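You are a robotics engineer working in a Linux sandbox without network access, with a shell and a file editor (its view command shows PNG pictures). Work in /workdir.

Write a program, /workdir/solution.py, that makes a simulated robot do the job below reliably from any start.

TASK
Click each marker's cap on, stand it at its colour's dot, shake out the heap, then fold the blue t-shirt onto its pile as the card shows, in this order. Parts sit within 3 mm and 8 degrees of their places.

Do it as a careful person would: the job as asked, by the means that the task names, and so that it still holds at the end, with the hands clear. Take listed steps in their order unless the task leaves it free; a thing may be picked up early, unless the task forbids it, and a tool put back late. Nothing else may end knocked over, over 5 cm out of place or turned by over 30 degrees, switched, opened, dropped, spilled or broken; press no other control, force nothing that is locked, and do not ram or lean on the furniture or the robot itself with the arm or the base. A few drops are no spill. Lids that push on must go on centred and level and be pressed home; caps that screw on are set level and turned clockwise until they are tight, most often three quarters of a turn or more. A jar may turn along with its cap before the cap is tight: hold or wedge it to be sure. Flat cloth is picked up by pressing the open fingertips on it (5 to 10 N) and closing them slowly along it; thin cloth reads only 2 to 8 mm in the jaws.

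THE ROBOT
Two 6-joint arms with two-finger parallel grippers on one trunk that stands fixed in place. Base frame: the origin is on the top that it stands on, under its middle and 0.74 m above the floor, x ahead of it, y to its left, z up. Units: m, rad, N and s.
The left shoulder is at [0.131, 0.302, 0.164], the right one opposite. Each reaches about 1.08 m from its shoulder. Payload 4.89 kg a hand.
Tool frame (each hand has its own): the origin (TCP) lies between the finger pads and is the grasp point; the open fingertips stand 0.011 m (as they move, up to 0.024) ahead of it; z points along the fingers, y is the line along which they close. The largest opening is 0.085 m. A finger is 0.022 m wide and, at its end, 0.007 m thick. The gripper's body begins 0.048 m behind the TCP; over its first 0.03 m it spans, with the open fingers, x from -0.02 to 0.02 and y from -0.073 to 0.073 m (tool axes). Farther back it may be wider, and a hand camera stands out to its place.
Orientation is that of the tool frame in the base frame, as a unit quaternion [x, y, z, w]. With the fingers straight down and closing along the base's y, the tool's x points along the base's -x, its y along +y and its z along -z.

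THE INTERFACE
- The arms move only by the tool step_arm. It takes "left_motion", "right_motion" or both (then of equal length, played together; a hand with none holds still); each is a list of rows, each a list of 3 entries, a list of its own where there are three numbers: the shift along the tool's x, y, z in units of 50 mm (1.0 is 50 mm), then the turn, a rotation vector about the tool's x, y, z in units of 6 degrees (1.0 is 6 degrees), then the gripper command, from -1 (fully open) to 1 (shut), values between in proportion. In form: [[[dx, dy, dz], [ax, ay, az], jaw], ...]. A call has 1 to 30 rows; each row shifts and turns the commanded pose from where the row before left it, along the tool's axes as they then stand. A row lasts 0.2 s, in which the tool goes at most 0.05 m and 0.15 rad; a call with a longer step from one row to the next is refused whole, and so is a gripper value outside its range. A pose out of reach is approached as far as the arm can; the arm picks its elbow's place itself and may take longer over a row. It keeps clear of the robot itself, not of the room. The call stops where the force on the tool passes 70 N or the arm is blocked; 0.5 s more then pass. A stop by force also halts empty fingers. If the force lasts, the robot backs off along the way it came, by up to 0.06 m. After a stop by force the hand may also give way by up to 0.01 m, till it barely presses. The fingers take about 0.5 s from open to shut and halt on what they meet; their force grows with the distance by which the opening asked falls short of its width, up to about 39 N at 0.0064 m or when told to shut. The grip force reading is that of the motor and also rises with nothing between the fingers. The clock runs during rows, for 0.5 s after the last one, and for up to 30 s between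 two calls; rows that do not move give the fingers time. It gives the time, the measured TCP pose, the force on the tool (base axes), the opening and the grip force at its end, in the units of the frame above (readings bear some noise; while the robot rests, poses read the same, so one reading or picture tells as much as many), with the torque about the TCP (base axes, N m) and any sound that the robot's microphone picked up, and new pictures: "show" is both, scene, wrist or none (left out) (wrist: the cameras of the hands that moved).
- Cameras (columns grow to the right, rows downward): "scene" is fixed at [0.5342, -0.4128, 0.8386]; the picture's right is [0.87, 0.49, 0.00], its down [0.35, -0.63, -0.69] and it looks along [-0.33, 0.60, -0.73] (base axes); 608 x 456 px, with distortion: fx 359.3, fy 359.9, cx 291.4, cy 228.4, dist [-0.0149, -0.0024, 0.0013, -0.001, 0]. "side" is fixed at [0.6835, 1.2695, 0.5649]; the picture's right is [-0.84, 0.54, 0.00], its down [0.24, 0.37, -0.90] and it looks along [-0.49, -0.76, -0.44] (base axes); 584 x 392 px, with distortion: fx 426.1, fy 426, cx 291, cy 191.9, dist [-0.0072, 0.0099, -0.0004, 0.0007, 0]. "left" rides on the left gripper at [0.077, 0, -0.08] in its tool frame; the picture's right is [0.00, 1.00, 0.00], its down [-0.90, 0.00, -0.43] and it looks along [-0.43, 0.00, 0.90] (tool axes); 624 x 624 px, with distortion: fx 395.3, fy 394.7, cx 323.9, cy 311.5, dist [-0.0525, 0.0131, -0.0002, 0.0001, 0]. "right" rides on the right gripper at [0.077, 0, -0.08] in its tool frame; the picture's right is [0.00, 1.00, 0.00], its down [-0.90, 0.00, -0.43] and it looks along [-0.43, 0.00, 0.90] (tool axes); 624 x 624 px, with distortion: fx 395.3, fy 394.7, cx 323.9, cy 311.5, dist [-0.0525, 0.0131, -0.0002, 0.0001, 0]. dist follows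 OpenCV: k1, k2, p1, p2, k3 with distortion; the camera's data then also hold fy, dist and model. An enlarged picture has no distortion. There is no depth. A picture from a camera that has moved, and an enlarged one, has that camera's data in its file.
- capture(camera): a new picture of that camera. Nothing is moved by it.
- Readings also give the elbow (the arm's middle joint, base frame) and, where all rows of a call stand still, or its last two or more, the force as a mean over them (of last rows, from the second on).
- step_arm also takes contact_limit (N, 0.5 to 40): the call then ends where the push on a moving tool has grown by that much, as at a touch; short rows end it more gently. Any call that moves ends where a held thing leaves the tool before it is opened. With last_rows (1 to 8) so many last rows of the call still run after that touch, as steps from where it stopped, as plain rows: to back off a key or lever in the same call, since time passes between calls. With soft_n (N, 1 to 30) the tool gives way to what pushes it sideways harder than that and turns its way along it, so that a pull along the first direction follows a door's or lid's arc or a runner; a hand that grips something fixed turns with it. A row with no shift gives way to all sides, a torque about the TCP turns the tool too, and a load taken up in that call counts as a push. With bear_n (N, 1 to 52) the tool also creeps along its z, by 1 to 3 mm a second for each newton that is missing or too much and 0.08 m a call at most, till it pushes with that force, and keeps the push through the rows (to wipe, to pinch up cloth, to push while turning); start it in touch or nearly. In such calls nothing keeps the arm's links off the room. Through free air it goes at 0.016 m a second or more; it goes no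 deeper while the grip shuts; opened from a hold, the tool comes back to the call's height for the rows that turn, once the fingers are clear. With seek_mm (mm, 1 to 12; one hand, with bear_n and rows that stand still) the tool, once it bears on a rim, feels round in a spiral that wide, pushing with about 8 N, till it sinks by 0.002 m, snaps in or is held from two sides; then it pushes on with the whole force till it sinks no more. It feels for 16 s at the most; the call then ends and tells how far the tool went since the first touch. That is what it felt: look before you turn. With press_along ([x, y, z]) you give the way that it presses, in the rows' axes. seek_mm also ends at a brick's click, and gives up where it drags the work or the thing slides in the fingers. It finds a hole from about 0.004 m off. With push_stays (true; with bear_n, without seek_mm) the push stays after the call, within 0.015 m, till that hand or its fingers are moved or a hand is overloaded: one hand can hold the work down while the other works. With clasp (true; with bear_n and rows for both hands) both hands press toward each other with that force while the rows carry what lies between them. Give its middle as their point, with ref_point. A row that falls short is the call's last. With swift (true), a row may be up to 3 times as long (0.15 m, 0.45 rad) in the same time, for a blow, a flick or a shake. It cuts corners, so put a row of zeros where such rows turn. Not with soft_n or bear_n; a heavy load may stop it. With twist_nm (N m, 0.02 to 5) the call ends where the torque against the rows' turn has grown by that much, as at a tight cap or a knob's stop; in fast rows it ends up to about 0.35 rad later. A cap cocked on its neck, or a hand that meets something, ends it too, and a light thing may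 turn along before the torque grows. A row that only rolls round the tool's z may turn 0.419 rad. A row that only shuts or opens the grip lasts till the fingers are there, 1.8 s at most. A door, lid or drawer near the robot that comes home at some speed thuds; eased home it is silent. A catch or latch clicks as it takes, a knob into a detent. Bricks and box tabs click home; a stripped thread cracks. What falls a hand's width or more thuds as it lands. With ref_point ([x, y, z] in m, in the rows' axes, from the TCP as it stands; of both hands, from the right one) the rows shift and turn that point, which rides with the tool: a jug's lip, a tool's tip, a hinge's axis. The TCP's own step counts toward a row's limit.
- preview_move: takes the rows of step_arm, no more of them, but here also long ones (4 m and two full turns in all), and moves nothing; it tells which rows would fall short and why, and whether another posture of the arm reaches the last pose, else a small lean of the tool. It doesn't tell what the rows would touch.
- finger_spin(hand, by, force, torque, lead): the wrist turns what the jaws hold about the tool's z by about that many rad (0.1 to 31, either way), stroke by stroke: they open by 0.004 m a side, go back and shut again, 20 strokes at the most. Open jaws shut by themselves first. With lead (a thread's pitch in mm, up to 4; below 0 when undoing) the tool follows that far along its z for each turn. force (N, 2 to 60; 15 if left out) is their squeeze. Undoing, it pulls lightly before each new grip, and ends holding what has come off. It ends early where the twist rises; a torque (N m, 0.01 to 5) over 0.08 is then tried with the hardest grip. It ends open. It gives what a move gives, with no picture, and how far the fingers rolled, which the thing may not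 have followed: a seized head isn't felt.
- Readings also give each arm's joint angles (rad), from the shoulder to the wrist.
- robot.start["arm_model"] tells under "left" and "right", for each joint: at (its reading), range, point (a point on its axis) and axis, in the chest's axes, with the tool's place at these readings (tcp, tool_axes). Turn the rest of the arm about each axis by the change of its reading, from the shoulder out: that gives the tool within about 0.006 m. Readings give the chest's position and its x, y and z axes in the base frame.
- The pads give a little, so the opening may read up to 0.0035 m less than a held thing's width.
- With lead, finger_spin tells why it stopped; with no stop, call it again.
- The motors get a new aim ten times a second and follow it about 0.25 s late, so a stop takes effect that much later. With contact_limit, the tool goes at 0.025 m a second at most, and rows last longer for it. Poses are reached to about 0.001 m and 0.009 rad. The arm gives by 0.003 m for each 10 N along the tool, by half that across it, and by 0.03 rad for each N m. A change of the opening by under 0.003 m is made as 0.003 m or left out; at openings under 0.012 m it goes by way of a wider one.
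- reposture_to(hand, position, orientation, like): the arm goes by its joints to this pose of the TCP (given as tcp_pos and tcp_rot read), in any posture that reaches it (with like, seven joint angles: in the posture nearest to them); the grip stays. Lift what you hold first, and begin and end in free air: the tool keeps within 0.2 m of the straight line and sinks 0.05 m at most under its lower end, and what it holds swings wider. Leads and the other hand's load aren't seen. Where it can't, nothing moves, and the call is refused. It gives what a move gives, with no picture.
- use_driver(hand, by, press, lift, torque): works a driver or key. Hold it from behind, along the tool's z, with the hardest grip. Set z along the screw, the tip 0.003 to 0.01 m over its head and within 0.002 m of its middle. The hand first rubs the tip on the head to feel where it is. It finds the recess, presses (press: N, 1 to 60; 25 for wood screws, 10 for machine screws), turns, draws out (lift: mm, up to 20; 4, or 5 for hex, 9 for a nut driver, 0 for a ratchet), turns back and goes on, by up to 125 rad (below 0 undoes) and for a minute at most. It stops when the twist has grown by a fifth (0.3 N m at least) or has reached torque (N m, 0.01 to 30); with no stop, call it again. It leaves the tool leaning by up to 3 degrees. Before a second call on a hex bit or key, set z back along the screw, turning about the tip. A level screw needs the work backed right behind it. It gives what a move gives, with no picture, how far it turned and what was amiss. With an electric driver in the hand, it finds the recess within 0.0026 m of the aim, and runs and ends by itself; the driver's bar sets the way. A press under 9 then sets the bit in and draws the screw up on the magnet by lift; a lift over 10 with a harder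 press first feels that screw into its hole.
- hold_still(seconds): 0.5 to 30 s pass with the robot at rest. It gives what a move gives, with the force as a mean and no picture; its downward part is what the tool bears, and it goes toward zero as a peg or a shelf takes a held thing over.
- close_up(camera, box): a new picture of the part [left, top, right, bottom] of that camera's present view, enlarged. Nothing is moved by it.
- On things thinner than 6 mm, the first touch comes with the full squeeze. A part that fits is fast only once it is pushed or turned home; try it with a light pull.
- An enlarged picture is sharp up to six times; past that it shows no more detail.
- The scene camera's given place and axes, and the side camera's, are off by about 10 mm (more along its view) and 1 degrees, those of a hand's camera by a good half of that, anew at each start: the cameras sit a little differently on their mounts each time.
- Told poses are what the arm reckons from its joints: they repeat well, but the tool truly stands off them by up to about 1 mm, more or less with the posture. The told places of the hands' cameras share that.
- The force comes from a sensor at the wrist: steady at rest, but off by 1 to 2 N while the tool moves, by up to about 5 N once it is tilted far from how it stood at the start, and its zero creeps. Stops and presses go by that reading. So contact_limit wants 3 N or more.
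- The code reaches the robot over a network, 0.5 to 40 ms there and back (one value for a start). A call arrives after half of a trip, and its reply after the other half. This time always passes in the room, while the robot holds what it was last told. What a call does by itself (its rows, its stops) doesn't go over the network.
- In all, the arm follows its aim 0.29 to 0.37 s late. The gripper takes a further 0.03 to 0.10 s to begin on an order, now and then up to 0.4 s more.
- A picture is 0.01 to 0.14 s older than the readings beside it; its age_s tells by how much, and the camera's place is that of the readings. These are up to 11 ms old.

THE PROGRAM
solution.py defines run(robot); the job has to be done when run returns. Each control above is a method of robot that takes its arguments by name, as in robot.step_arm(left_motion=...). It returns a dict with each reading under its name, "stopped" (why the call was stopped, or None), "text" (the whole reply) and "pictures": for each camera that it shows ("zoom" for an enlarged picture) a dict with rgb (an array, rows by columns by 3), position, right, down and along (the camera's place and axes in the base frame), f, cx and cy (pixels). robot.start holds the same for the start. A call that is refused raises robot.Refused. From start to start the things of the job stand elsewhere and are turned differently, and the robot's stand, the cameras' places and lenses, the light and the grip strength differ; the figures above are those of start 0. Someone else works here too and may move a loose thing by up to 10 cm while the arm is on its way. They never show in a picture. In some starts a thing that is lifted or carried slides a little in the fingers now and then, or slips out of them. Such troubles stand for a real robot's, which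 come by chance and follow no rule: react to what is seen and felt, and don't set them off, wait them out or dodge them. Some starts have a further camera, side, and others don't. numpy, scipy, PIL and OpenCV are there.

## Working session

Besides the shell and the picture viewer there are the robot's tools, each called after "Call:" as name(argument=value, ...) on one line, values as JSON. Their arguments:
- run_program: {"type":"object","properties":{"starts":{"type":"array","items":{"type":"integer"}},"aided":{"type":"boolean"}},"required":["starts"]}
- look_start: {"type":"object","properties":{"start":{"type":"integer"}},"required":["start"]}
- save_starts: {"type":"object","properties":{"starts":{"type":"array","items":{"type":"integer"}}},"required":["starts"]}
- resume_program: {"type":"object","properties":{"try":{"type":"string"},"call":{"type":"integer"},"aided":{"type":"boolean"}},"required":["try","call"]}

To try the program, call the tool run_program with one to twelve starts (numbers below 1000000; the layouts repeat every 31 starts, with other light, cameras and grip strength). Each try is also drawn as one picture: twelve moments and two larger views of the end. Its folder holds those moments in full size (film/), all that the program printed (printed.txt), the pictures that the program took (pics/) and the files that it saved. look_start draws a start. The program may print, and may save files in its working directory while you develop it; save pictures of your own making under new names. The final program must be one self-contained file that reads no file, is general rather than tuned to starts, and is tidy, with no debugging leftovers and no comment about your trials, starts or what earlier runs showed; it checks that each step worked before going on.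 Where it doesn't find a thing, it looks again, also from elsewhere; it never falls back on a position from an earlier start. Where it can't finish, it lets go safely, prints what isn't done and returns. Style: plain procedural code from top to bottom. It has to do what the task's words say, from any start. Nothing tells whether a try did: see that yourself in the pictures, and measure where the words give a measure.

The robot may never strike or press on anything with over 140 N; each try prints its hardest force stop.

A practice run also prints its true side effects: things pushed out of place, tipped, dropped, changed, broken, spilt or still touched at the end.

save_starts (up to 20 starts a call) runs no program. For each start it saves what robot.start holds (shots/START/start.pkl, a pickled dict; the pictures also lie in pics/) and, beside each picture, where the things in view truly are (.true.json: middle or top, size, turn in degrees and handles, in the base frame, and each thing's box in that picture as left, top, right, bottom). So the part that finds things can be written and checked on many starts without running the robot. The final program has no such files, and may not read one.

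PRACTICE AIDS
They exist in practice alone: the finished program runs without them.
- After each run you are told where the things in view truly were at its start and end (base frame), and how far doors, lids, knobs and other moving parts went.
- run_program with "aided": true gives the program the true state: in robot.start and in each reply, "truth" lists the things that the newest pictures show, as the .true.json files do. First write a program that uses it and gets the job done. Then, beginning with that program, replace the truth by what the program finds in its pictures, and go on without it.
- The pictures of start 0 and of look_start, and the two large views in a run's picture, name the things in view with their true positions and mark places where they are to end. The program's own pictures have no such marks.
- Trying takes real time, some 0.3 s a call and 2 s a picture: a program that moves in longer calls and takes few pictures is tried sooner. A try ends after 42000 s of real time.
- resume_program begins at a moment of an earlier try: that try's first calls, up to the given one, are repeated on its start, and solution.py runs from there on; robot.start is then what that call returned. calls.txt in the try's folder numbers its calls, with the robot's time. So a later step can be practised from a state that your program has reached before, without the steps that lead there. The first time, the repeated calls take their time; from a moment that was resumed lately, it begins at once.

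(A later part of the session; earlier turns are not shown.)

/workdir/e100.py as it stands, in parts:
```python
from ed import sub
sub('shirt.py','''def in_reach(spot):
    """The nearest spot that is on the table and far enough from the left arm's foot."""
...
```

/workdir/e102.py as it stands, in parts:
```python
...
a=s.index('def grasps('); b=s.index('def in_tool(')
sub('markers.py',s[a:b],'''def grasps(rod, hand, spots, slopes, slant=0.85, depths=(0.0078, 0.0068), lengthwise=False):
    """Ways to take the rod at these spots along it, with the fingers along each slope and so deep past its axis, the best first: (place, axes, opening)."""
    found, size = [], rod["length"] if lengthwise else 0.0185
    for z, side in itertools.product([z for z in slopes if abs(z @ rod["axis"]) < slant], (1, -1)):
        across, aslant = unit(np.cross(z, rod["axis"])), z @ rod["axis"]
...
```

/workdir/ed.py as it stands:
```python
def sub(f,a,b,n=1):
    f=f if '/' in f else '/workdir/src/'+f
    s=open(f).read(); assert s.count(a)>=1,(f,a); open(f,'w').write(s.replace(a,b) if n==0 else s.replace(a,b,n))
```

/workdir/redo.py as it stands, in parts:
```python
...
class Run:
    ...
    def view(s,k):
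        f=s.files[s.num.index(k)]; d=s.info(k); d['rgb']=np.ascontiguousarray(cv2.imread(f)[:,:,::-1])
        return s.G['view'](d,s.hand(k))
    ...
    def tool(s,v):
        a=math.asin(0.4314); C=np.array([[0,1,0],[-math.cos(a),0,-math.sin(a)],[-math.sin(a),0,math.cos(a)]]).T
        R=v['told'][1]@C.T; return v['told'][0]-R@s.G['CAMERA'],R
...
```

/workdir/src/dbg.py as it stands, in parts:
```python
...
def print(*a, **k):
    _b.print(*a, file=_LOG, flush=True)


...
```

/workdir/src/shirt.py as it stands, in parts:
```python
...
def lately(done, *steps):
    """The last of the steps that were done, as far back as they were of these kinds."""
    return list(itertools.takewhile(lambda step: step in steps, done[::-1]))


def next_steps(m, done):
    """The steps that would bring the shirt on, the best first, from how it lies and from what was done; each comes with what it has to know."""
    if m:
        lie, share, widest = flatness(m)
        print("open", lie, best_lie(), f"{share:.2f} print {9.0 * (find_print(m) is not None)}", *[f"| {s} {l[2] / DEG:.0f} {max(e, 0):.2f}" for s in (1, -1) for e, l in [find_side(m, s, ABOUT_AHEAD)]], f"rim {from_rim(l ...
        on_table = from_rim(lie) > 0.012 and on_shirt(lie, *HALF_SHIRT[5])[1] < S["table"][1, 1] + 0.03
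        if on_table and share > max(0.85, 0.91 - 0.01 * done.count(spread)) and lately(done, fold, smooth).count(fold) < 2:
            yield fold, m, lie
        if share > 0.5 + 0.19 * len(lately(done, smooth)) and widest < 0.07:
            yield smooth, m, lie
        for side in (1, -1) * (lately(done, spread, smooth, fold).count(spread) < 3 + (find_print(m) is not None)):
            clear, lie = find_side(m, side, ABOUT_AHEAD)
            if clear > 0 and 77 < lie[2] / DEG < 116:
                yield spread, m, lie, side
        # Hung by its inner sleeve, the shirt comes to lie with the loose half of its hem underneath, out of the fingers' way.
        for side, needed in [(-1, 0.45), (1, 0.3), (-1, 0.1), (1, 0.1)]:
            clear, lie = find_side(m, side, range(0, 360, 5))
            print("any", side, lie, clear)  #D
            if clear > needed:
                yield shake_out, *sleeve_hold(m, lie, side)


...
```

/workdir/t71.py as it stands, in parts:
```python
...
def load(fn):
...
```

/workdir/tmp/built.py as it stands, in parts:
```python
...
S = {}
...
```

```bash
cd /workdir && python - <<'E'
from ed import sub
sub('shirt.py','''        if on_table and share > max(0.85, 0.91 - 0.01 * done.count(spread)) and lately(done, fold, smooth).count(fold) < 2:
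            yield fold, m, lie
        if share > 0.5 + 0.19 * len(lately(done, smooth)) and widest < 0.07:
''','''        smoothed = len(lately(done, smooth))
        if on_table and share > 0.91 - 0.06 * min(smoothed, 2) and lately(done, fold, smooth).count(fold) < 2:
            yield fold, m, lie
        if share > 0.5 + 0.19 * smoothed and widest < 0.07:
''')
E
cat runs/089_start294/printed.txt; sed -n 1,270p src/markers.py
```

```text
Setback: the fingers met something on their way down.
Setback: the fingers met something on their way down.
Setback: the fingers met something on their way down.
Setback: the fingers met something on their way down.
Setback: the fingers met something on their way down.
Setback: the fingers met something on their way down.


DOTS = vec(0.1475, 0.108, BLOCK_TOP)
PARK = {"left": (vec(0.34, 0.72, 0.32), tool(180, 0)), "right": (vec(0.50, -0.30, 0.30), tool(180, 0))}
ASIDE = (vec(-0.1, 0.9, 0.3), tool(250, 0), OPEN)


def lookout(hand, target, distance, headings, other=None, tilts=(8, 18, 28, 40, 55, 70)):
    """The steepest pose with room from which the hand's camera sees the target."""
    for tilt, heading in itertools.product(tilts, headings):
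        p, R = aim(target, tool(heading, tilt), distance)
        if room(hand, p, R, other) > 0.015:
            return p, R, OPEN
    raise Stuck("there is no room to look")


def add_view(views, target, distance, heading, tilt):
    """Adds the right hand's view of the target from about this heading and tilt."""
    travel("right", *lookout("right", target, distance, heading + np.array([0, -20, 20, -40]), None, (tilt, tilt + 15)), high=0.12)
    views.append(snap("right"))


def park(hand):
    travel(hand, *PARK[hand], high=0.12)


def step_aside(hand):
    places = {"left": (vec(0.36, 0.58, 0.09), tool(150, 0)), "right": (vec(0.40, -0.30, 0.09) + S["shift"], tool(180, 35))}
    travel(hand, *places[hand], high=0.085)


def grip(hand, width):
    go({hand: (*pose(hand), width)})


def place_room(middle):
    """Sets where the board and the table are, from the middle of the dots."""
    S["shift"] = at(middle - DOTS, 0)
    S["table"] = np.array([[-0.33, -0.63], [0.52, 0.80]]) + S["shift"][:2]


def set_up_cameras():
    """Finds the marker block and measures, from its dots, how both hand cameras sit."""
    park("left")
    for place in [(0.42, -0.03, 0.40), (0.36, 0.10, 0.34), (0.40, -0.12, 0.34)]:
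        travel("right", vec(*place), tool(180, 24))
        views = [snap("right")]
        dots = find_dots(views[0])
        if len(dots) == len(COLOURS):
            break
    else:
        raise Stuck("the marker block's dots aren't found")
    middle = on_level(views[0], list(dots.values()), BLOCK_TOP).mean(0)
    place_room(middle)
    for hand, turn, start in (("right", 1, 180), ("left", -1, 155)):
        for heading, tilt, distance, across in [(0, 12, 0.30, 0), (0, 45, 0.22, 0), (-55, 30, 0.21, 0.15), (5, 28, 0.24, -0.3)]:
            p, R = aim(middle, tool(start + turn * heading, tilt), distance, across, 0.1)
            if room(hand, p, R) > 0.005:
                travel(hand, p, R)
                views.append(snap(hand))
        park(hand)
    if fit_mounts(views) > 1.5:
        raise Stuck("the views of the dots don't agree")
    place_room(dots_middle())


def dots_middle():
    return np.mean(list(S["dots"].values()), axis=0)


def along_block():
    ordered = sorted(S["dots"].values(), key=lambda p: p[1])
    return unit(at(ordered[-1] - ordered[0], 0))


def hole_of(colour):
    return at(S["dots"][colour] + 0.0283 * np.cross(Z, along_block()), BLOCK_TOP)


def find_block():
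    """Measures anew where the dots are, from two near views that agree."""
    target, found = dots_middle(), []
    for heading, tilt, distance in [(180, 12, 0.30), (180, 45, 0.22), (150, 30, 0.22), (180, 30, 0.38), (200, 35, 0.24), (170, 25, 0.24)]:
        views = []
        dots = find_dots(views[0]) if attempt(add_view, views, target, distance, heading, tilt) else {}
        if len(dots) == len(COLOURS):
            found.append(on_level(views[0], [dots[c] for c in COLOURS], BLOCK_TOP))
            target = found[-1].mean(0)
        if len(found) > 1 and np.abs(found[-1] - found[-2]).max() < 0.003:
            print("block", (np.mean(found[-2:], axis=0) - list(S["dots"].values()))[[0, 3], :2].ravel() * 1000, np.abs(found[-1] - found[-2]).max())  #D
            S["dots"] = dict(zip(COLOURS, np.mean(found[-2:], axis=0)))
            S["block moved"] = at(dots_middle() - DOTS - S["shift"], 0)
            return carry_standing()
    raise Stuck("the marker block's dots aren't found")


def slide_block(moved):
    """Slides the block by its near end till it stands so far from where it was at first."""
    for _ in range(3):
        if np.linalg.norm(moved - S["block moved"]) < 0.006:
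            return
        along = along_block()
        R = tool(math.atan2(along[1], along[0]) / DEG + 180, -35)
        p = dots_middle() - 0.072 * along + 0.0205 * np.cross(Z, along) - 0.024 * Z - 0.008 * R[:, 2]
        travel("right", p - 0.06 * R[:, 2], R, OPEN, high=0.10)
        if not go(right=(p, R), step=0.01, contact_limit=5)["stopped"]:
            grip("right", 0.064)
            go(right=(p + moved - S["block moved"], R), step=0.005, contact_limit=12)
            say("slid")  #D
            grip("right", OPEN)
        go(right=(pose("right")[0] - 0.07 * R[:, 2], R))
        S["dots"] = {c: spot + at(pose("right")[0] + 0.07 * R[:, 2] - p, 0) for c, spot in S["dots"].items()}
        carry_standing()
        find_block()
    raise Stuck("the marker block doesn't slide")


def standing_rod(colour):
    return {"colour": colour, "kind": "standing", "length": LENGTHS["capped"], "centre": at(hole_of(colour), 0.088), "axis": Z}


def carry_standing():
    S["rods"].update({(colour, kind): standing_rod(colour) for colour, kind in S["rods"] if kind == "standing"})


def clear_the_shoulder():
    """Slides the block away if the left shoulder would sweep through markers that stand in it."""
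    x, y, _ = max(map(hole_of, COLOURS), key=lambda p: p[1]) - ARM_BASE * [1, -1, 1]
    slide_block(S["block moved"] - max(0, y + math.sqrt(max(0.252 ** 2 - x ** 2, 0))) * vec(-0.1, 1, 0))


def known(colour):
    kinds = {kind for c, kind in S["rods"] if c == colour}
    return bool(kinds & {"capped", "standing"}) or kinds == {"cap", "marker"}


def survey():
    """Looks over the board, then farther and from more sides, till every marker and cap is found."""
    ways = [(0.33, -0.10, 0.36, 180, 22), (0.15, -0.12, 0.33, 180, 10), (0.30, -0.12, 0.30, 215, 38), (0.15, -0.12, 0.30, 140, 35),
            (0.05, -0.04, 0.30, 140, 12), (0.05, -0.04, 0.34, 200, 30), (0.05, -0.17, 0.30, 190, 30), (0.05, -0.02, 0.30, 100, 25),
            (0.30, -0.28, 0.35, 200, 15), (0.30, -0.28, 0.35, 150, 40), (0.35, 0.15, 0.35, 140, 15), (0.35, 0.15, 0.35, 190, 40),
            (0.20, 0.08, 0.33, 90, 8), (0.12, 0.18, 0.38, 130, 20), (-0.12, -0.12, 0.42, 170, 35), (-0.12, 0.0, 0.42, 130, 30)]
    views, standing = [], {key: rod for key, rod in S["rods"].items() if rod["kind"] == "standing"}
    park("left")
    for k, (x, y, *way) in enumerate(ways):
        attempt(add_view, views, vec(x, y, 0.02) + S["shift"], *(way + S["dice"].normal(size=3) * [0.01, 6, 3]))
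        if k >= 3 and k % 2:
            S["rods"] = standing | find_rods(views, [c for c in COLOURS if (c, "standing") not in standing])
            if all(map(known, COLOURS)):
                break
    keep("survey", views)  #D
    print("survey", len(views), *[f"\n   {key} {r['centre']} {r['axis']} {r.get('miss', 0):.4f} {r.get('level')}" for key, r in S["rods"].items()])  #D


def hover_over(p, R):
    return p - 0.045 * R[..., 2] + 0.03 * Z, R


def slopes_of(tilts, every=20):
    """Directions for the fingers: straight down, and with each tilt toward all sides."""
    return [-Z] + [tool(heading, tilt)[:, 2] for tilt in tilts for heading in range(0, 360, every)]


def grasps(rod, hand, spots, slopes, slant=0.85, depths=(0.0078, 0.0068), lengthwise=False):
    """Ways to take the rod at these spots along it, with the fingers along each slope and so deep past its axis, the best first: (place, axes, opening)."""
    found, size = [], rod["length"] if lengthwise else 0.0185
    for z, side in itertools.product([z for z in slopes if abs(z @ rod["axis"]) < slant], (1, -1)):
        across, aslant = unit(np.cross(z, rod["axis"])), z @ rod["axis"]
        R = frame(z, side * (rod["axis"] if lengthwise else across))
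        points = rod["centre"] + np.outer(spots, across if lengthwise else rod["axis"])
        poses = [(q, R) for p in points - 0.017 * z for q in (p, p + 0.015 * Z, hover_over(p, R)[0])]
        for spot, point, free in zip(spots, points, room(hand, *stacked(poses)).reshape(-1, 3).min(1)):
            for depth, gap in itertools.product(depths if free > max(0.006 - 0.0006 * S["failures"], 0.002) else (), (0.008, 0.003)):
                past = 0.0036 + (depth - 0.0036 - 0.0074 * abs(aslant)) / math.sqrt(1 - aslant ** 2)
                p, overlaps = point - (tip_ahead(size) - past) * z, (rod["length"] / 2 - 0.010) * abs(aslant) + spot * aslant + past > 0
                if overlaps and min(clutter(*hand_balls(p, R, w), but=[(rod["colour"], rod["kind"])]) for w in (size, size + 2 * gap)) > 0.001:
                    merit = min(free, 0.03) / 3 + depth + 0.7 * gap - 0.008 * z[2] - 0.015 * aslant ** 2 - (0.3 + 0.4 * lengthwise) * abs(spot - spots[0])
                    found.append((merit + 0.002 * S["failures"] * S["dice"].random(), p, R, size + 2 * gap))
                    break
    return [way[1:] for way in sorted(found, key=lambda way: -way[0])]


def in_tool(rod, p, R):
    """The rod as it sits between the fingers of a tool at this pose."""
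    return dict(rod, centre=R.T @ (rod["centre"] - p) * [1, 0, 1], axis=R.T @ rod["axis"])


def holding(held, centre, axis, roll=0.0):
    """The tool pose that gives the held rod this middle and axis, with the fingers rolled by so much from their steepest."""
    mine = frame(held["axis"], Z if abs(held["axis"][2]) < 0.99 else X)
    R = spin(axis, roll * DEG) @ frame(axis, -Z if abs(axis[2]) < 0.99 else X) @ mine.T
    return centre - R @ held["centre"], R


def check_hold(*hands):
    if any(opening(hand) < 0.01 for hand in hands):
        raise Stuck("a cap or marker isn't in the fingers")


def pick(hand, rod, p, R, width):
    """Looks at the rod once more from just above, takes it and lifts it."""
    travel(hand, *hover_over(p, R), max(width, 0.04), high=0.10)
    views = [snap(hand)]
    seen = refit(views[0], rod) or (rod if "miss" in rod and S["failures"] % 2 else None)
    if seen is None:
        keep("lost", views)  #D
        raise Stuck("a cap or marker is no longer where it was")
    turn = spin(Z, math.atan2(np.cross(rod["axis"], seen["axis"])[2], rod["axis"] @ seen["axis"]))
    p, R = seen["centre"] + turn @ (p - rod["centre"]), turn @ R
    print("pick", hand, rod["colour"], rod["kind"], "moved", seen["centre"] - rod["centre"], "z", R[:, 2], "x", R[:, 0], width, S["last"]["time"])  #D
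    go({hand: (p - 0.03 * R[:, 2], R, width), "rows": 3})
    if go({hand: (p, R), "step": 0.005}, contact_limit=5)["stopped"] and np.linalg.norm(pose(hand)[0] - p) > 0.003:
        go({hand: hover_over(p, R)})
        raise Stuck("the fingers met something on their way down")
    grip(hand, 0.0)
    p, R = pose(hand)
    S["held"][hand] = in_tool(seen, p, R) | {"from": seen["centre"]}
    del S["rods"][rod["colour"], rod["kind"]]
    go({hand: (p + 0.015 * Z, R), "step": 0.008}, {hand: hover_over(p, R)})
    say("lifted")  #D
    check_hold(hand)


def lay_down(hand):
    """Puts the held rod down flat where there is room: a marker in the row of markers, a cap between that and the robot."""
    held, best = S["held"][hand], (-np.inf,)
    if held["kind"] == "cap":
        spots = itertools.product((0.15, 0.19, 0.23), (-0.16, -0.13, -0.10, -0.07), range(0, 360, 45))
    else:
        spots = itertools.product(np.linspace(0.175, 0.45, 41), [held["length"] / 2 - 0.19], [90])
    for x, y, angle in spots:
        rod = {key: held[key] for key in ("colour", "kind", "length")} | {"centre": vec(x, y, 0.0192) + S["shift"], "axis": flat(angle * DEG), "level": True}
        p, R = holding(held, rod["centre"], rod["axis"])
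        centres = np.linspace(ends(rod)[0], ends(rod)[1] + 0.03 * rod["axis"] * (rod["kind"] == "marker"), 8)
        if min(clutter(centres + 0.004 * Z, np.full(8, 0.0095)), clutter(*hand_balls(p + 0.003 * Z, R, opening(hand) + 0.012))) > 0:
            wide = min([np.linalg.norm(r["centre"] - centres, axis=1).min() for r in S["rods"].values()] + [0.055])
            free = min(room(hand, p, R), room(hand, at(hover_over(p, R)[0], 0.11), R))
            merit = wide + min(free, 0.03) + min(np.linalg.norm((rod["centre"] - ARM_BASE)[:2]), 0.31) / 2 - 0.05 * abs(x + S["shift"][0] - held["from"][0])
            if free > 0.008:
                best = max(best, (merit + 0.005 * S["failures"] * S["dice"].random(), p, R, rod), key=lambda b: b[0])
    if len(best) == 1:
        raise Stuck("there is no room to put a thing down")
    _, p, R, rod = best
    travel(hand, p + 0.025 * Z, R, high=0.085)
    go({hand: (p - 0.002 * Z, R), "step": 0.004}, contact_limit=3)
    print("laid", rod["centre"], rod["axis"], pose(hand)[0] - p)  #D
    grip(hand, opening(hand) + 0.014)
    del S["held"][hand]
    S["rods"][rod["colour"], rod["kind"]] = dict(rod, centre=at(rod["centre"], 0.018))
    go({hand: (pose(hand)[0] - 0.03 * R[:, 2], R)}, {hand: (at(hover_over(p, R)[0], 0.11), R)})
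    step_aside(hand)


def shifts_of(rod):
    """The shifts along and across the rod that nothing blocks, each with the space that it would gain."""
    but, along, body = [(rod["colour"], rod["kind"])], unit(at(rod["axis"], 0)), np.linspace(*ends(rod), 8)
    for shift in np.outer([0.07, -0.07], along).tolist() + np.outer([0.018, -0.018], np.cross(Z, along)).tolist():
        places = np.linspace(body, body + shift, 8)
        beside, above = clutter(places + 0.002 * Z, 0.004, but), clutter(places[:, :, None] + 0.02 * Z, 0, but).mean(1)
        if beside.min() > min(beside[0], 0) - 0.001 and places[-1, :, 0].max() < max(body[:, 0].max(), S["table"][1, 0] - 0.05):
            yield np.array(shift), above[-1] - above[0]


def make_room(rod):
    """Presses on a rod that the fingers can't get around, or on one that lies against it, and draws it to where there is more space."""
    best, body = (-np.inf,), np.linspace(*ends(rod), 12)
    near = {key: r for key, r in S["rods"].items() if r["kind"] != "standing" and apart(np.linspace(*ends(r), 12), body, 0.033) < 0}
    for key, shift, gain in [(key, *found) for key in near for found in shifts_of(near[key])]:
        for heading, tilt in itertools.product(range(0, 360, 15), range(-50, 51, 10)):
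            R, axis = tool(heading, tilt), near[key]["axis"]
```

```bash
cd /workdir && sed -n 271,505p src/markers.py; cat sheet.py; python - <<'E'
from redo import *
np.set_printoptions(precision=3,suppress=True,linewidth=200)
r=Run('089_start294')
for k in r.num:
    if k and k<460:
        v=r.view(k); p,R=r.tool(v)
        if p[2]<0.12: print(k,v['hand'][0],p,R[:,2],R[:,0])
E
```

```text
            p = fingers_at(near[key]["centre"] - 0.11 * (shift @ axis) * axis + RADIUS * Z, R)
            poses = stacked([hover_over(p, R), (p, R), (p + shift / 2, R), (p + shift, R), hover_over(p + shift, R)])
            free = min(room("right", *poses).min(), clutter(*hand_balls(*poses, 0.0), but=list(near)).min() + 0.008, 0.025)
            merit = free + 2 * gain + 0.1 * np.linalg.norm(shift) - 0.0001 * abs(tilt) * max(abs(R[:, 1] @ axis), 1 - abs(unit(shift) @ axis))
            if free > 0.008:
                best = max(best, (merit + 0.003 * S["dice"].random(), key, p, R, shift), key=lambda b: b[0])
    if len(best) == 1:
        raise Stuck(f"the {rod['colour']} {rod['kind']} can't be reached")
    _, key, p, R, shift = best
    print("drag", key, best[0], R[:, 2], R[:, 1], shift)  #D
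    S["drag"] = key, shift  #D
    travel("right", *hover_over(p, R), 0.0, high=0.10)
    go(right=(p + 0.012 * Z, R))
    go(right=(p + 0.001 * Z, R), step=0.004)
    del S["rods"][key]
    go({"right": pose("right"), "rows": 3}, {"right": (pose("right")[0] + shift, R), "step": 0.004}, bear_n=4)
    say("dragged")  #D
    go({"right": (pose("right")[0] + 0.008 * Z, R), "step": 0.003}, {"right": hover_over(*pose("right"))})


def move_into_the_open(rod):
    """Puts a rod that lies awkwardly where it is easier to take."""
    for hand, lengthwise in itertools.product(("right", "left"), (False, True)):
        if not lengthwise:
            ways = grasps(rod, hand, np.array([0, 4, -4, 7, -7, 10, -10, 14, -14]) / 1000, slopes_of(range(8, 57, 8), 12), depths=(0.0078, 0.0068, 0.0055, 0.0043, 0.003))
        elif rod["kind"] == "cap" and rod["axis"][2] == 0:
            slopes = [spin(rod["axis"], tilt * DEG) @ -Z for tilt in range(-50, 51, 5)]
            ways = grasps(rod, hand, np.array([0, 5, -5, 8, -8, 11, -11, 13, -13]) / 1000, slopes, depths=(0.0078, 0.0068, 0.004, 0.002), lengthwise=True)
        if ways:
            pick(hand, rod, *ways[0])
            return lay_down(hand)
    make_room(rod)


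def meeting(cap, marker):
    """How the left hand brings the marker and the right one the cap together: the room that they have, the marker's way and the two poses."""
    joint, best = vec(0.34, -0.11, 0.085) + S["shift"], (-np.inf,)
    for heading, mine, theirs in itertools.product(range(150, 391, 30), (-45, -25, 0, 25, 45), (-45, -25, 0, 25, 45)):
        way = flat(heading * DEG)
        a, b = holding(marker, joint - 0.05 * way, way, mine), holding(cap, joint + 0.021 * way, -way, theirs)
        free = min(room("left", *a, b), room("right", *b, a), 0.04) - 0.0001 * (abs(mine) + abs(theirs))
        if free > best[0]:
            (c, r), (d, s) = hand_balls(*a, 0.03), hand_balls(*b, 0.04)
            free = min(free, apart(c, d, r[:, None] + s), 3 * clutter(c, r), 3 * clutter(d, s), 2 * room("left", *a),
                       *(room("right", b[0] + back, b[1], a) for back in (0.06 * way, -0.04 * b[1][:, 2])))
            best = max(best, (free, way, a, b), key=lambda m: m[0])
    print("meeting", best[0], best[1], best[2][1][:, 2], best[3][1][:, 2])  #D
    if best[0] < 0.002:
        raise Stuck("the hands have no room to meet")
    return best[1:]


def mouth_side(cap):
    """1 if the held cap's axis points to its mouth, else -1: the end that faces the camera is either a plain disc or a ring."""
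    v, (p, R) = snap("right"), pose("right")
    centre, axis = p + R @ cap["centre"], R @ cap["axis"]
    side = 1 if axis @ (v["place"] - centre) > 0 else -1
    keep("mouth", [dict(v, centre=centre, axis=side * axis)])  #D
    for beyond in np.linspace(0.017, 0.025, 9):
        end = centre + side * axis * beyond
        disc = sample(v, np.vstack([ring(end, axis, r) for r in (0.002, 0.004, 0.0055, 0.007)]))
        past = sample(v, ring(end + side * axis * 0.003, axis, RADIUS))
        if tinted(disc, cap["colour"]).mean() > 0.95 and tinted(past, cap["colour"]).mean() < 0.7 and np.log(disc.max(1) + 6).std() < 0.06:
            print("mouth away")  #D
            return -side
    print("mouth near")  #D
    return side


def feel_for_hole(way, push, wide):
    call("step_arm", right_motion=[[[0, 0, 0], [0, 0, 0], 1.0]] * 3, bear_n=push, seek_mm=wide, press_along=(pose("right")[1].T @ way).tolist())


def push_together():
    """Puts the held cap over the held marker's tip and pushes till it clicks. False if the tip meets the cap's closed end."""
    way, a, (p, R) = meeting(S["held"]["right"], S["held"]["left"])

    def short():
        return (pose("right")[0] - p - pose("left")[0] + a[0]) @ way

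    travel("left", *a, high=0.085)
    p = p + V.get("off", 0) * unit(np.cross(way, S["dice"].normal(size=3)))  #D
    travel("right", p + 0.048 * way, R, high=0.085)
    S["heard"], before = "", 1
    for limit in (30, 40, 50, 50):
        go(right=(pose("right")[0] - (short() + 0.004) * way, R), step=0.004, contact_limit=4)
        print("short by", round(short(), 4), force("right") @ way)  #D
        for step in np.linspace(0.002, 0.004, 10):
            if "snap" not in S["heard"] and abs(short()) < 0.009 and force("right") @ way < limit:
                go(right=(pose("right")[0] - step * way, R))
        check_hold(*HANDS)
        print("heard", S["heard"], round(force("right") @ way), round(short(), 4))  #D
        if "snap" in S["heard"]:
            return True
        if abs(short()) > max(before - 0.003, 0.009):
            break
        before = short()
        feel_for_hole(-way, 8, 3)
        print("felt", round(short(), 4), (pose("right")[0] - p - short() * way) * 1000, S["last"]["time"])  #D
    say("no click")  #D
    go({"right": (pose("right")[0] + 0.02 * way, R), "step": 0.006}, {"right": (p + 0.06 * way, R), "step": 0.012})
    step_aside("right")
    return False


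def cap_grasps(colour):
    cap = S["rods"][colour, "cap"]
    return grasps(cap, "right", (0, 0.006, -0.006), slopes_of((15, 30, 45, 57)), 0.4) * cap["level"]


def click_cap(colour):
    """Takes the cap in the right hand and the marker in the left, clicks them together and lays the marker back."""
    step_aside("right")
    for_cap, cap, marker = cap_grasps(colour), S["rods"].pop((colour, "cap")), S["rods"][colour, "marker"]
    for_marker = grasps(marker, "left", (-0.018,), slopes_of([15]), 0.3) * marker["level"]
    S["rods"][colour, "cap"] = cap
    for rod, ways in [(cap, for_cap), (marker, for_marker)]:
        if not ways:
            return move_into_the_open(rod)
    pick("right", cap, *for_cap[0])
    S["held"]["right"]["axis"] *= mouth_side(S["held"]["right"])
    step_aside("right")
    pick("left", marker, *for_marker[0])
    if not push_together():
        S["held"]["right"]["axis"] *= -1
        if not push_together():
            raise Stuck(f"the {colour} cap doesn't click on")
    held = S["held"]["left"]
    S["held"] = {"left": dict(held, kind="capped", length=LENGTHS["capped"], centre=held["centre"] + 0.021 * held["axis"])}
    grip("right", 0.035)
    p, R = pose("right")
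    go(right=(p - 0.04 * R[:, 2], R))
    step_aside("right")
    lay_down("left")


def stands(colour):
    """Whether a picture shows the marker, with its cap, upright in its hole."""
    for heading, tilt in [(180, 50), (160, 60), (200, 45)]:
        views = []
        if attempt(add_view, views, at(hole_of(colour), 0.10), 0.26, heading, tilt):
            share = tinted(sample(views[0], hole_of(colour) + np.linspace(0.005, 0.105, 40)[:, None] * Z), colour).mean()
            print("stands", colour, share, *[(t["centre"], t.get("tilt")) for t in views[0].get("truth") or [] if t["name"] in (colour + " marker", "marker block")], hole_of(colour))  #D
            if share > 0.75:
                return True
    return False


def stand(colour):
    """Takes the capped marker aslant, turns it upright and lowers it into the hole at its dot."""
    travel("left", *ASIDE, high=0.12)
    clear_the_shoulder()
    rod, hole, front, best = S["rods"][colour, "capped"], hole_of(colour), np.cross(along_block(), Z), (0.005,)
    slopes = [unit(-Z - math.tan(tilt * DEG) * rod["axis"]) for tilt in (10, 20, 30)]
    for rank, way in enumerate(grasps(rod, "right", (0.015, 0.0), slopes) * rod["level"]):
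        for roll in range(0, 360, 15):
            q, Q = holding(in_tool(rod, *way[:2]), standing_rod(colour)["centre"], Z, roll)
            poses = stacked([(q, Q), (q + 0.06 * Z, Q), (q + 0.07 * Z + 0.13 * front, Q), (q + 0.05 * front, Q)])
            free = min(room("right", *poses).min(), 3 * clutter(*hand_balls(*poses, 0.028)).min(), 0.03)
            best = max(best, (free - 0.02 * (1 + unit(at(Q[:, 2], 0)) @ front) - 0.0003 * rank, way, roll), key=lambda b: b[0])
    if len(best) == 1:
        return move_into_the_open(rod)
    print("stand", colour, best[0], best[2])  #D
    pick("right", rod, *best[1])
    p, R = holding(S["held"]["right"], hole + rod["length"] / 2 * Z, Z, best[2])
    travel("right", at(pose("right")[0], 0.17), pose("right")[1])
    travel("right", p + 0.04 * Z + 0.13 * front, R)
    v = snap("right")
    keep("carry", [v])  #D
    moves = [np.linalg.norm(on_level(v, pixel, BLOCK_TOP) - S["dots"][c]) for c, pixel in find_dots(v).items()]
    print("dots", np.array(moves))  #D
    if moves and np.median(moves) > 0.0045 + 0.001 * S["failures"]:
        raise Stuck("the marker block has been moved")
    go({"right": (p + 0.025 * Z, R)}, {"right": (p + 0.012 * Z, R), "step": 0.01})
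    for limit, wide in [(4, 0), (7, 0), (5, 3), (5, 6)]:
        if wide:
            feel_for_hole(-Z, 5, wide)
        go(right=(at(pose("right")[0], p[2] - 0.045), R), step=0.004, contact_limit=limit)
        check_hold("right")
        print("sunk", p - pose("right")[0], force("right"))  #D
        if pose("right")[0][2] < p[2] - 0.024:
            break
    else:
        go({"right": (at(pose("right")[0], p[2] + 0.04), R), "step": 0.01}, {"right": (p + 0.04 * Z + 0.13 * front, R)})
        raise Stuck(f"the {colour} marker doesn't go into its hole")
    grip("right", 0.028)
    del S["held"]["right"]
    q = pose("right")[0] - 0.04 * unit(at(R[:, 2], 0))
    go({"right": (q, R), "step": 0.015}, {"right": (at(q + 0.05 * front, 0.17), R)})
    S["rods"][colour, "standing"] = standing_rod(colour)
    if wide:
        find_block()
    if not stands(colour):
        del S["rods"][colour, "standing"]
        raise Stuck(f"the {colour} marker doesn't stand in its hole")


def put_rods_down():
    """Lays down whatever the hands still hold, and looks anew where everything is."""
    for _ in range(4):
        for hand in ("right", "left"):
            if hand not in S["held"] or opening(hand) < 0.01:
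                S["held"].pop(hand, None)
                attempt(grip, hand, max(0.035, opening(hand)))
            attempt(step_aside, hand)
        if all([attempt(lay_down, hand) for hand in list(S["held"])]):
            survey()
            return find_block()
    raise Stuck("a cap or marker can't be put down")


def loose_markers():
    return [colour for colour in COLOURS if (colour, "standing") not in S["rods"]]


def place_markers():
    """Caps all markers, then stands them up. A colour with which that fails waits till the others have had their turn."""
    failures = dict.fromkeys(COLOURS, 0)
    for _ in range(60):
        if not loose_markers() or max(failures.values()) > 11 or S["held"]:
            return
        if not all(map(known, COLOURS)):
            survey()
        failures = {c: count + 3 * (not known(c)) for c, count in failures.items()}
        bare = [c for c in loose_markers() if (c, "capped") not in S["rods"]]
        if bare:
            order = sorted(filter(known, bare), key=lambda c: (not cap_grasps(c), -S["rods"][c, "cap"]["centre"][0]))
        else:
            order = sorted(loose_markers(), key=lambda c: -S["dots"][c][1])
        if order:
            colour = min(order, key=lambda c: failures[c] // 3)
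            S["failures"] = failures[colour]
            if not attempt(click_cap if bare else stand, colour):
                attempt(put_rods_down)
            failures[colour] = (failures[colour] + 1) * ((colour, "capped" if bare else "standing") not in S["rods"])
import sys,cv2,numpy as np,glob,json,os
dr=glob.glob('runs/'+sys.argv[1])[0]
files=sorted(glob.glob(dr+'/pics/*.png'),key=lambda f:int(os.path.basename(f).split('_')[0]))
sel=[]
for a in sys.argv[2:]:
    if ':' in a:
        lo,hi=a.split(':'); sel+=files[int(lo):(int(hi) if hi else None)]
    elif '..' in a:
        lo,hi=map(int,a.split('..')); sel+=[f for f in files if lo<=int(os.path.basename(f).split('_')[0])<=hi]
    else: sel+=[f for f in files if int(os.path.basename(f).split('_')[0])==int(a)]
W=int(os.environ.get('W',400)); n=int(os.environ.get('N',4))
ims=[]
for f in sel:
    im=cv2.resize(cv2.imread(f),(W,W),interpolation=cv2.INTER_AREA)
    cv2.putText(im,os.path.basename(f)[:-4],(3,14),0,0.5,(0,255,255),1); ims.append(im)
ims+=[np.zeros_like(ims[0])]*(-len(ims)%n)
cv2.imwrite('tmp/a.png',np.vstack([np.hstack(ims[i:i+n]) for i in range(0,len(ims),n)]))
8 r [0.297 0.106 0.104] [-0.707  0.005 -0.707] [-0.707 -0.004  0.707]
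19 l [0.28  0.045 0.106] [-0.645  0.298 -0.703] [-0.638  0.297  0.711]
41 r [ 0.21  -0.113  0.11 ] [ 0.252  0.087 -0.964] [ 0.968 -0.01   0.252]
47 r [ 0.211 -0.112  0.11 ] [ 0.24   0.089 -0.967] [ 0.971 -0.011  0.24 ]
51 l [ 0.34  -0.153  0.107] [ 0.003  0.009 -1.   ] [-0.001  1.     0.009]
83 r [ 0.071 -0.107  0.102] [-0.24   0.087 -0.967] [ 0.793 -0.557 -0.247]
88 r [ 0.07  -0.109  0.102] [-0.249  0.086 -0.965] [ 0.789 -0.559 -0.253]
92 l [ 0.449 -0.152  0.108] [-0.002  0.008 -1.   ] [-0.007  1.     0.008]
123 r [ 0.217 -0.188  0.107] [ 0.009 -0.004 -1.   ] [-0.089 -0.996  0.003]
136 r [ 0.231 -0.159  0.111] [-0.001 -0.004 -1.   ] [-0.002 -1.     0.004]
142 r [ 0.233 -0.156  0.111] [-0.002 -0.004 -1.   ] [-0.01  -1.     0.004]
146 l [ 0.284 -0.154  0.111] [ 0.001  0.01  -1.   ] [-0.001  1.     0.01 ]
173 r [ 0.142 -0.235  0.099] [-0.517 -0.109 -0.849] [ 0.74   0.443 -0.507]
195 r [0.273 0.107 0.118] [-0.709  0.    -0.705] [-0.705 -0.     0.709]
198 r [ 0.151 -0.239  0.1  ] [-0.526 -0.    -0.85 ] [ 0.737  0.499 -0.456]
220 r [0.274 0.107 0.118] [-0.707  0.001 -0.707] [-0.707 -0.001  0.707]
224 r [ 0.147 -0.232  0.1  ] [-0.511 -0.112 -0.852] [ 0.741  0.445 -0.503]
245 r [0.274 0.107 0.118] [-0.708  0.    -0.706] [-0.706 -0.004  0.708]
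249 r [ 0.147 -0.234  0.099] [-0.513 -0.114 -0.851] [ 0.738  0.447 -0.505]
270 r [0.274 0.107 0.118] [-0.709  0.002 -0.705] [-0.705  0.     0.709]
273 r [ 0.142 -0.239  0.101] [-0.401 -0.001 -0.916] [ 0.812  0.464 -0.356]
295 r [0.275 0.107 0.118] [-0.709  0.006 -0.705] [-0.705 -0.002  0.709]
298 r [ 0.143 -0.234  0.1  ] [-0.516 -0.113 -0.849] [ 0.741  0.438 -0.509]
319 r [0.274 0.106 0.117] [-0.713  0.003 -0.701] [-0.701  0.     0.713]
323 r [ 0.145 -0.241  0.099] [-0.525  0.001 -0.851] [ 0.741  0.493 -0.456]
337 r [ 0.218 -0.146  0.11 ] [ 0.205 -0.167 -0.964] [ 0.675 -0.69   0.263]
342 r [ 0.218 -0.147  0.111] [ 0.202 -0.159 -0.966] [ 0.697 -0.67   0.256]
345 l [ 0.395 -0.153  0.111] [-0.003  0.003 -1.   ] [-0.008  1.     0.003]
371 r [ 0.394 -0.082  0.11 ] [-0.001 -0.338 -0.941] [-0.     0.941 -0.338]
387 r [ 0.276 -0.082  0.11 ] [ 0.002 -0.344 -0.939] [-0.009  0.939 -0.344]
404 r [ 0.451 -0.083  0.11 ] [-0.005 -0.339 -0.941] [ 0.019  0.941 -0.339]
421 r [ 0.339 -0.08   0.108] [-0.009 -0.336 -0.942] [ 0.016  0.942 -0.336]
```

```bash
cd /workdir && python - <<'E'
from redo import *
np.set_printoptions(precision=4,suppress=True,linewidth=200)
r=Run('089_start294'); G=r.G; S=G['S']; ims=[]
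print(S['shift'])
for k in (173,198,273,323):
    v=r.view(k); p,R=r.tool(v); im=v['rgb'][:,:,::-1].copy(); im=cv2.resize(im,None,fx=3,fy=3,interpolation=cv2.INTER_CUBIC)
    b=G['boxes']()[1]
    import itertools
    for y,z in itertools.product(b[:,1],b[:,2]):
        for q in G['project'](v,np.linspace([b[0,0],y,z],[0.2,y,z],30)): cv2.circle(im,(int(3*q[0]+1),int(3*q[1]+1)),1,(0,0,255),-1)
    ims.append(im[650:1350,620:1320])
cv2.imwrite('tmp/a.png',np.vstack([np.hstack(ims[:2]),np.hstack(ims[2:])]))
for t in json.load(open(glob.glob('shots/15/pics/*scene.true.json')[0])):
    if 'cap' in t['name'] or 'board' in t['name']: print(t)
E
sed -n 140,150p runs/089_start294/calls.txt
```

```text
[-0.0001  0.0003  0.    ]
140 270.1 s step_arm
141 278.2 s step_arm
142 278.3 s capture
143 279.6 s step_arm
144 281.4 s step_arm
145 282.5 s step_arm
146 283.5 s step_arm
147 288.2 s step_arm
148 289.7 s step_arm
149 290.6 s step_arm
150 292.7 s step_armTraceback (most recent call last):
  File "<stdin>", line 14, in <module>
TypeError: string indices must be integers, not 'str'
```

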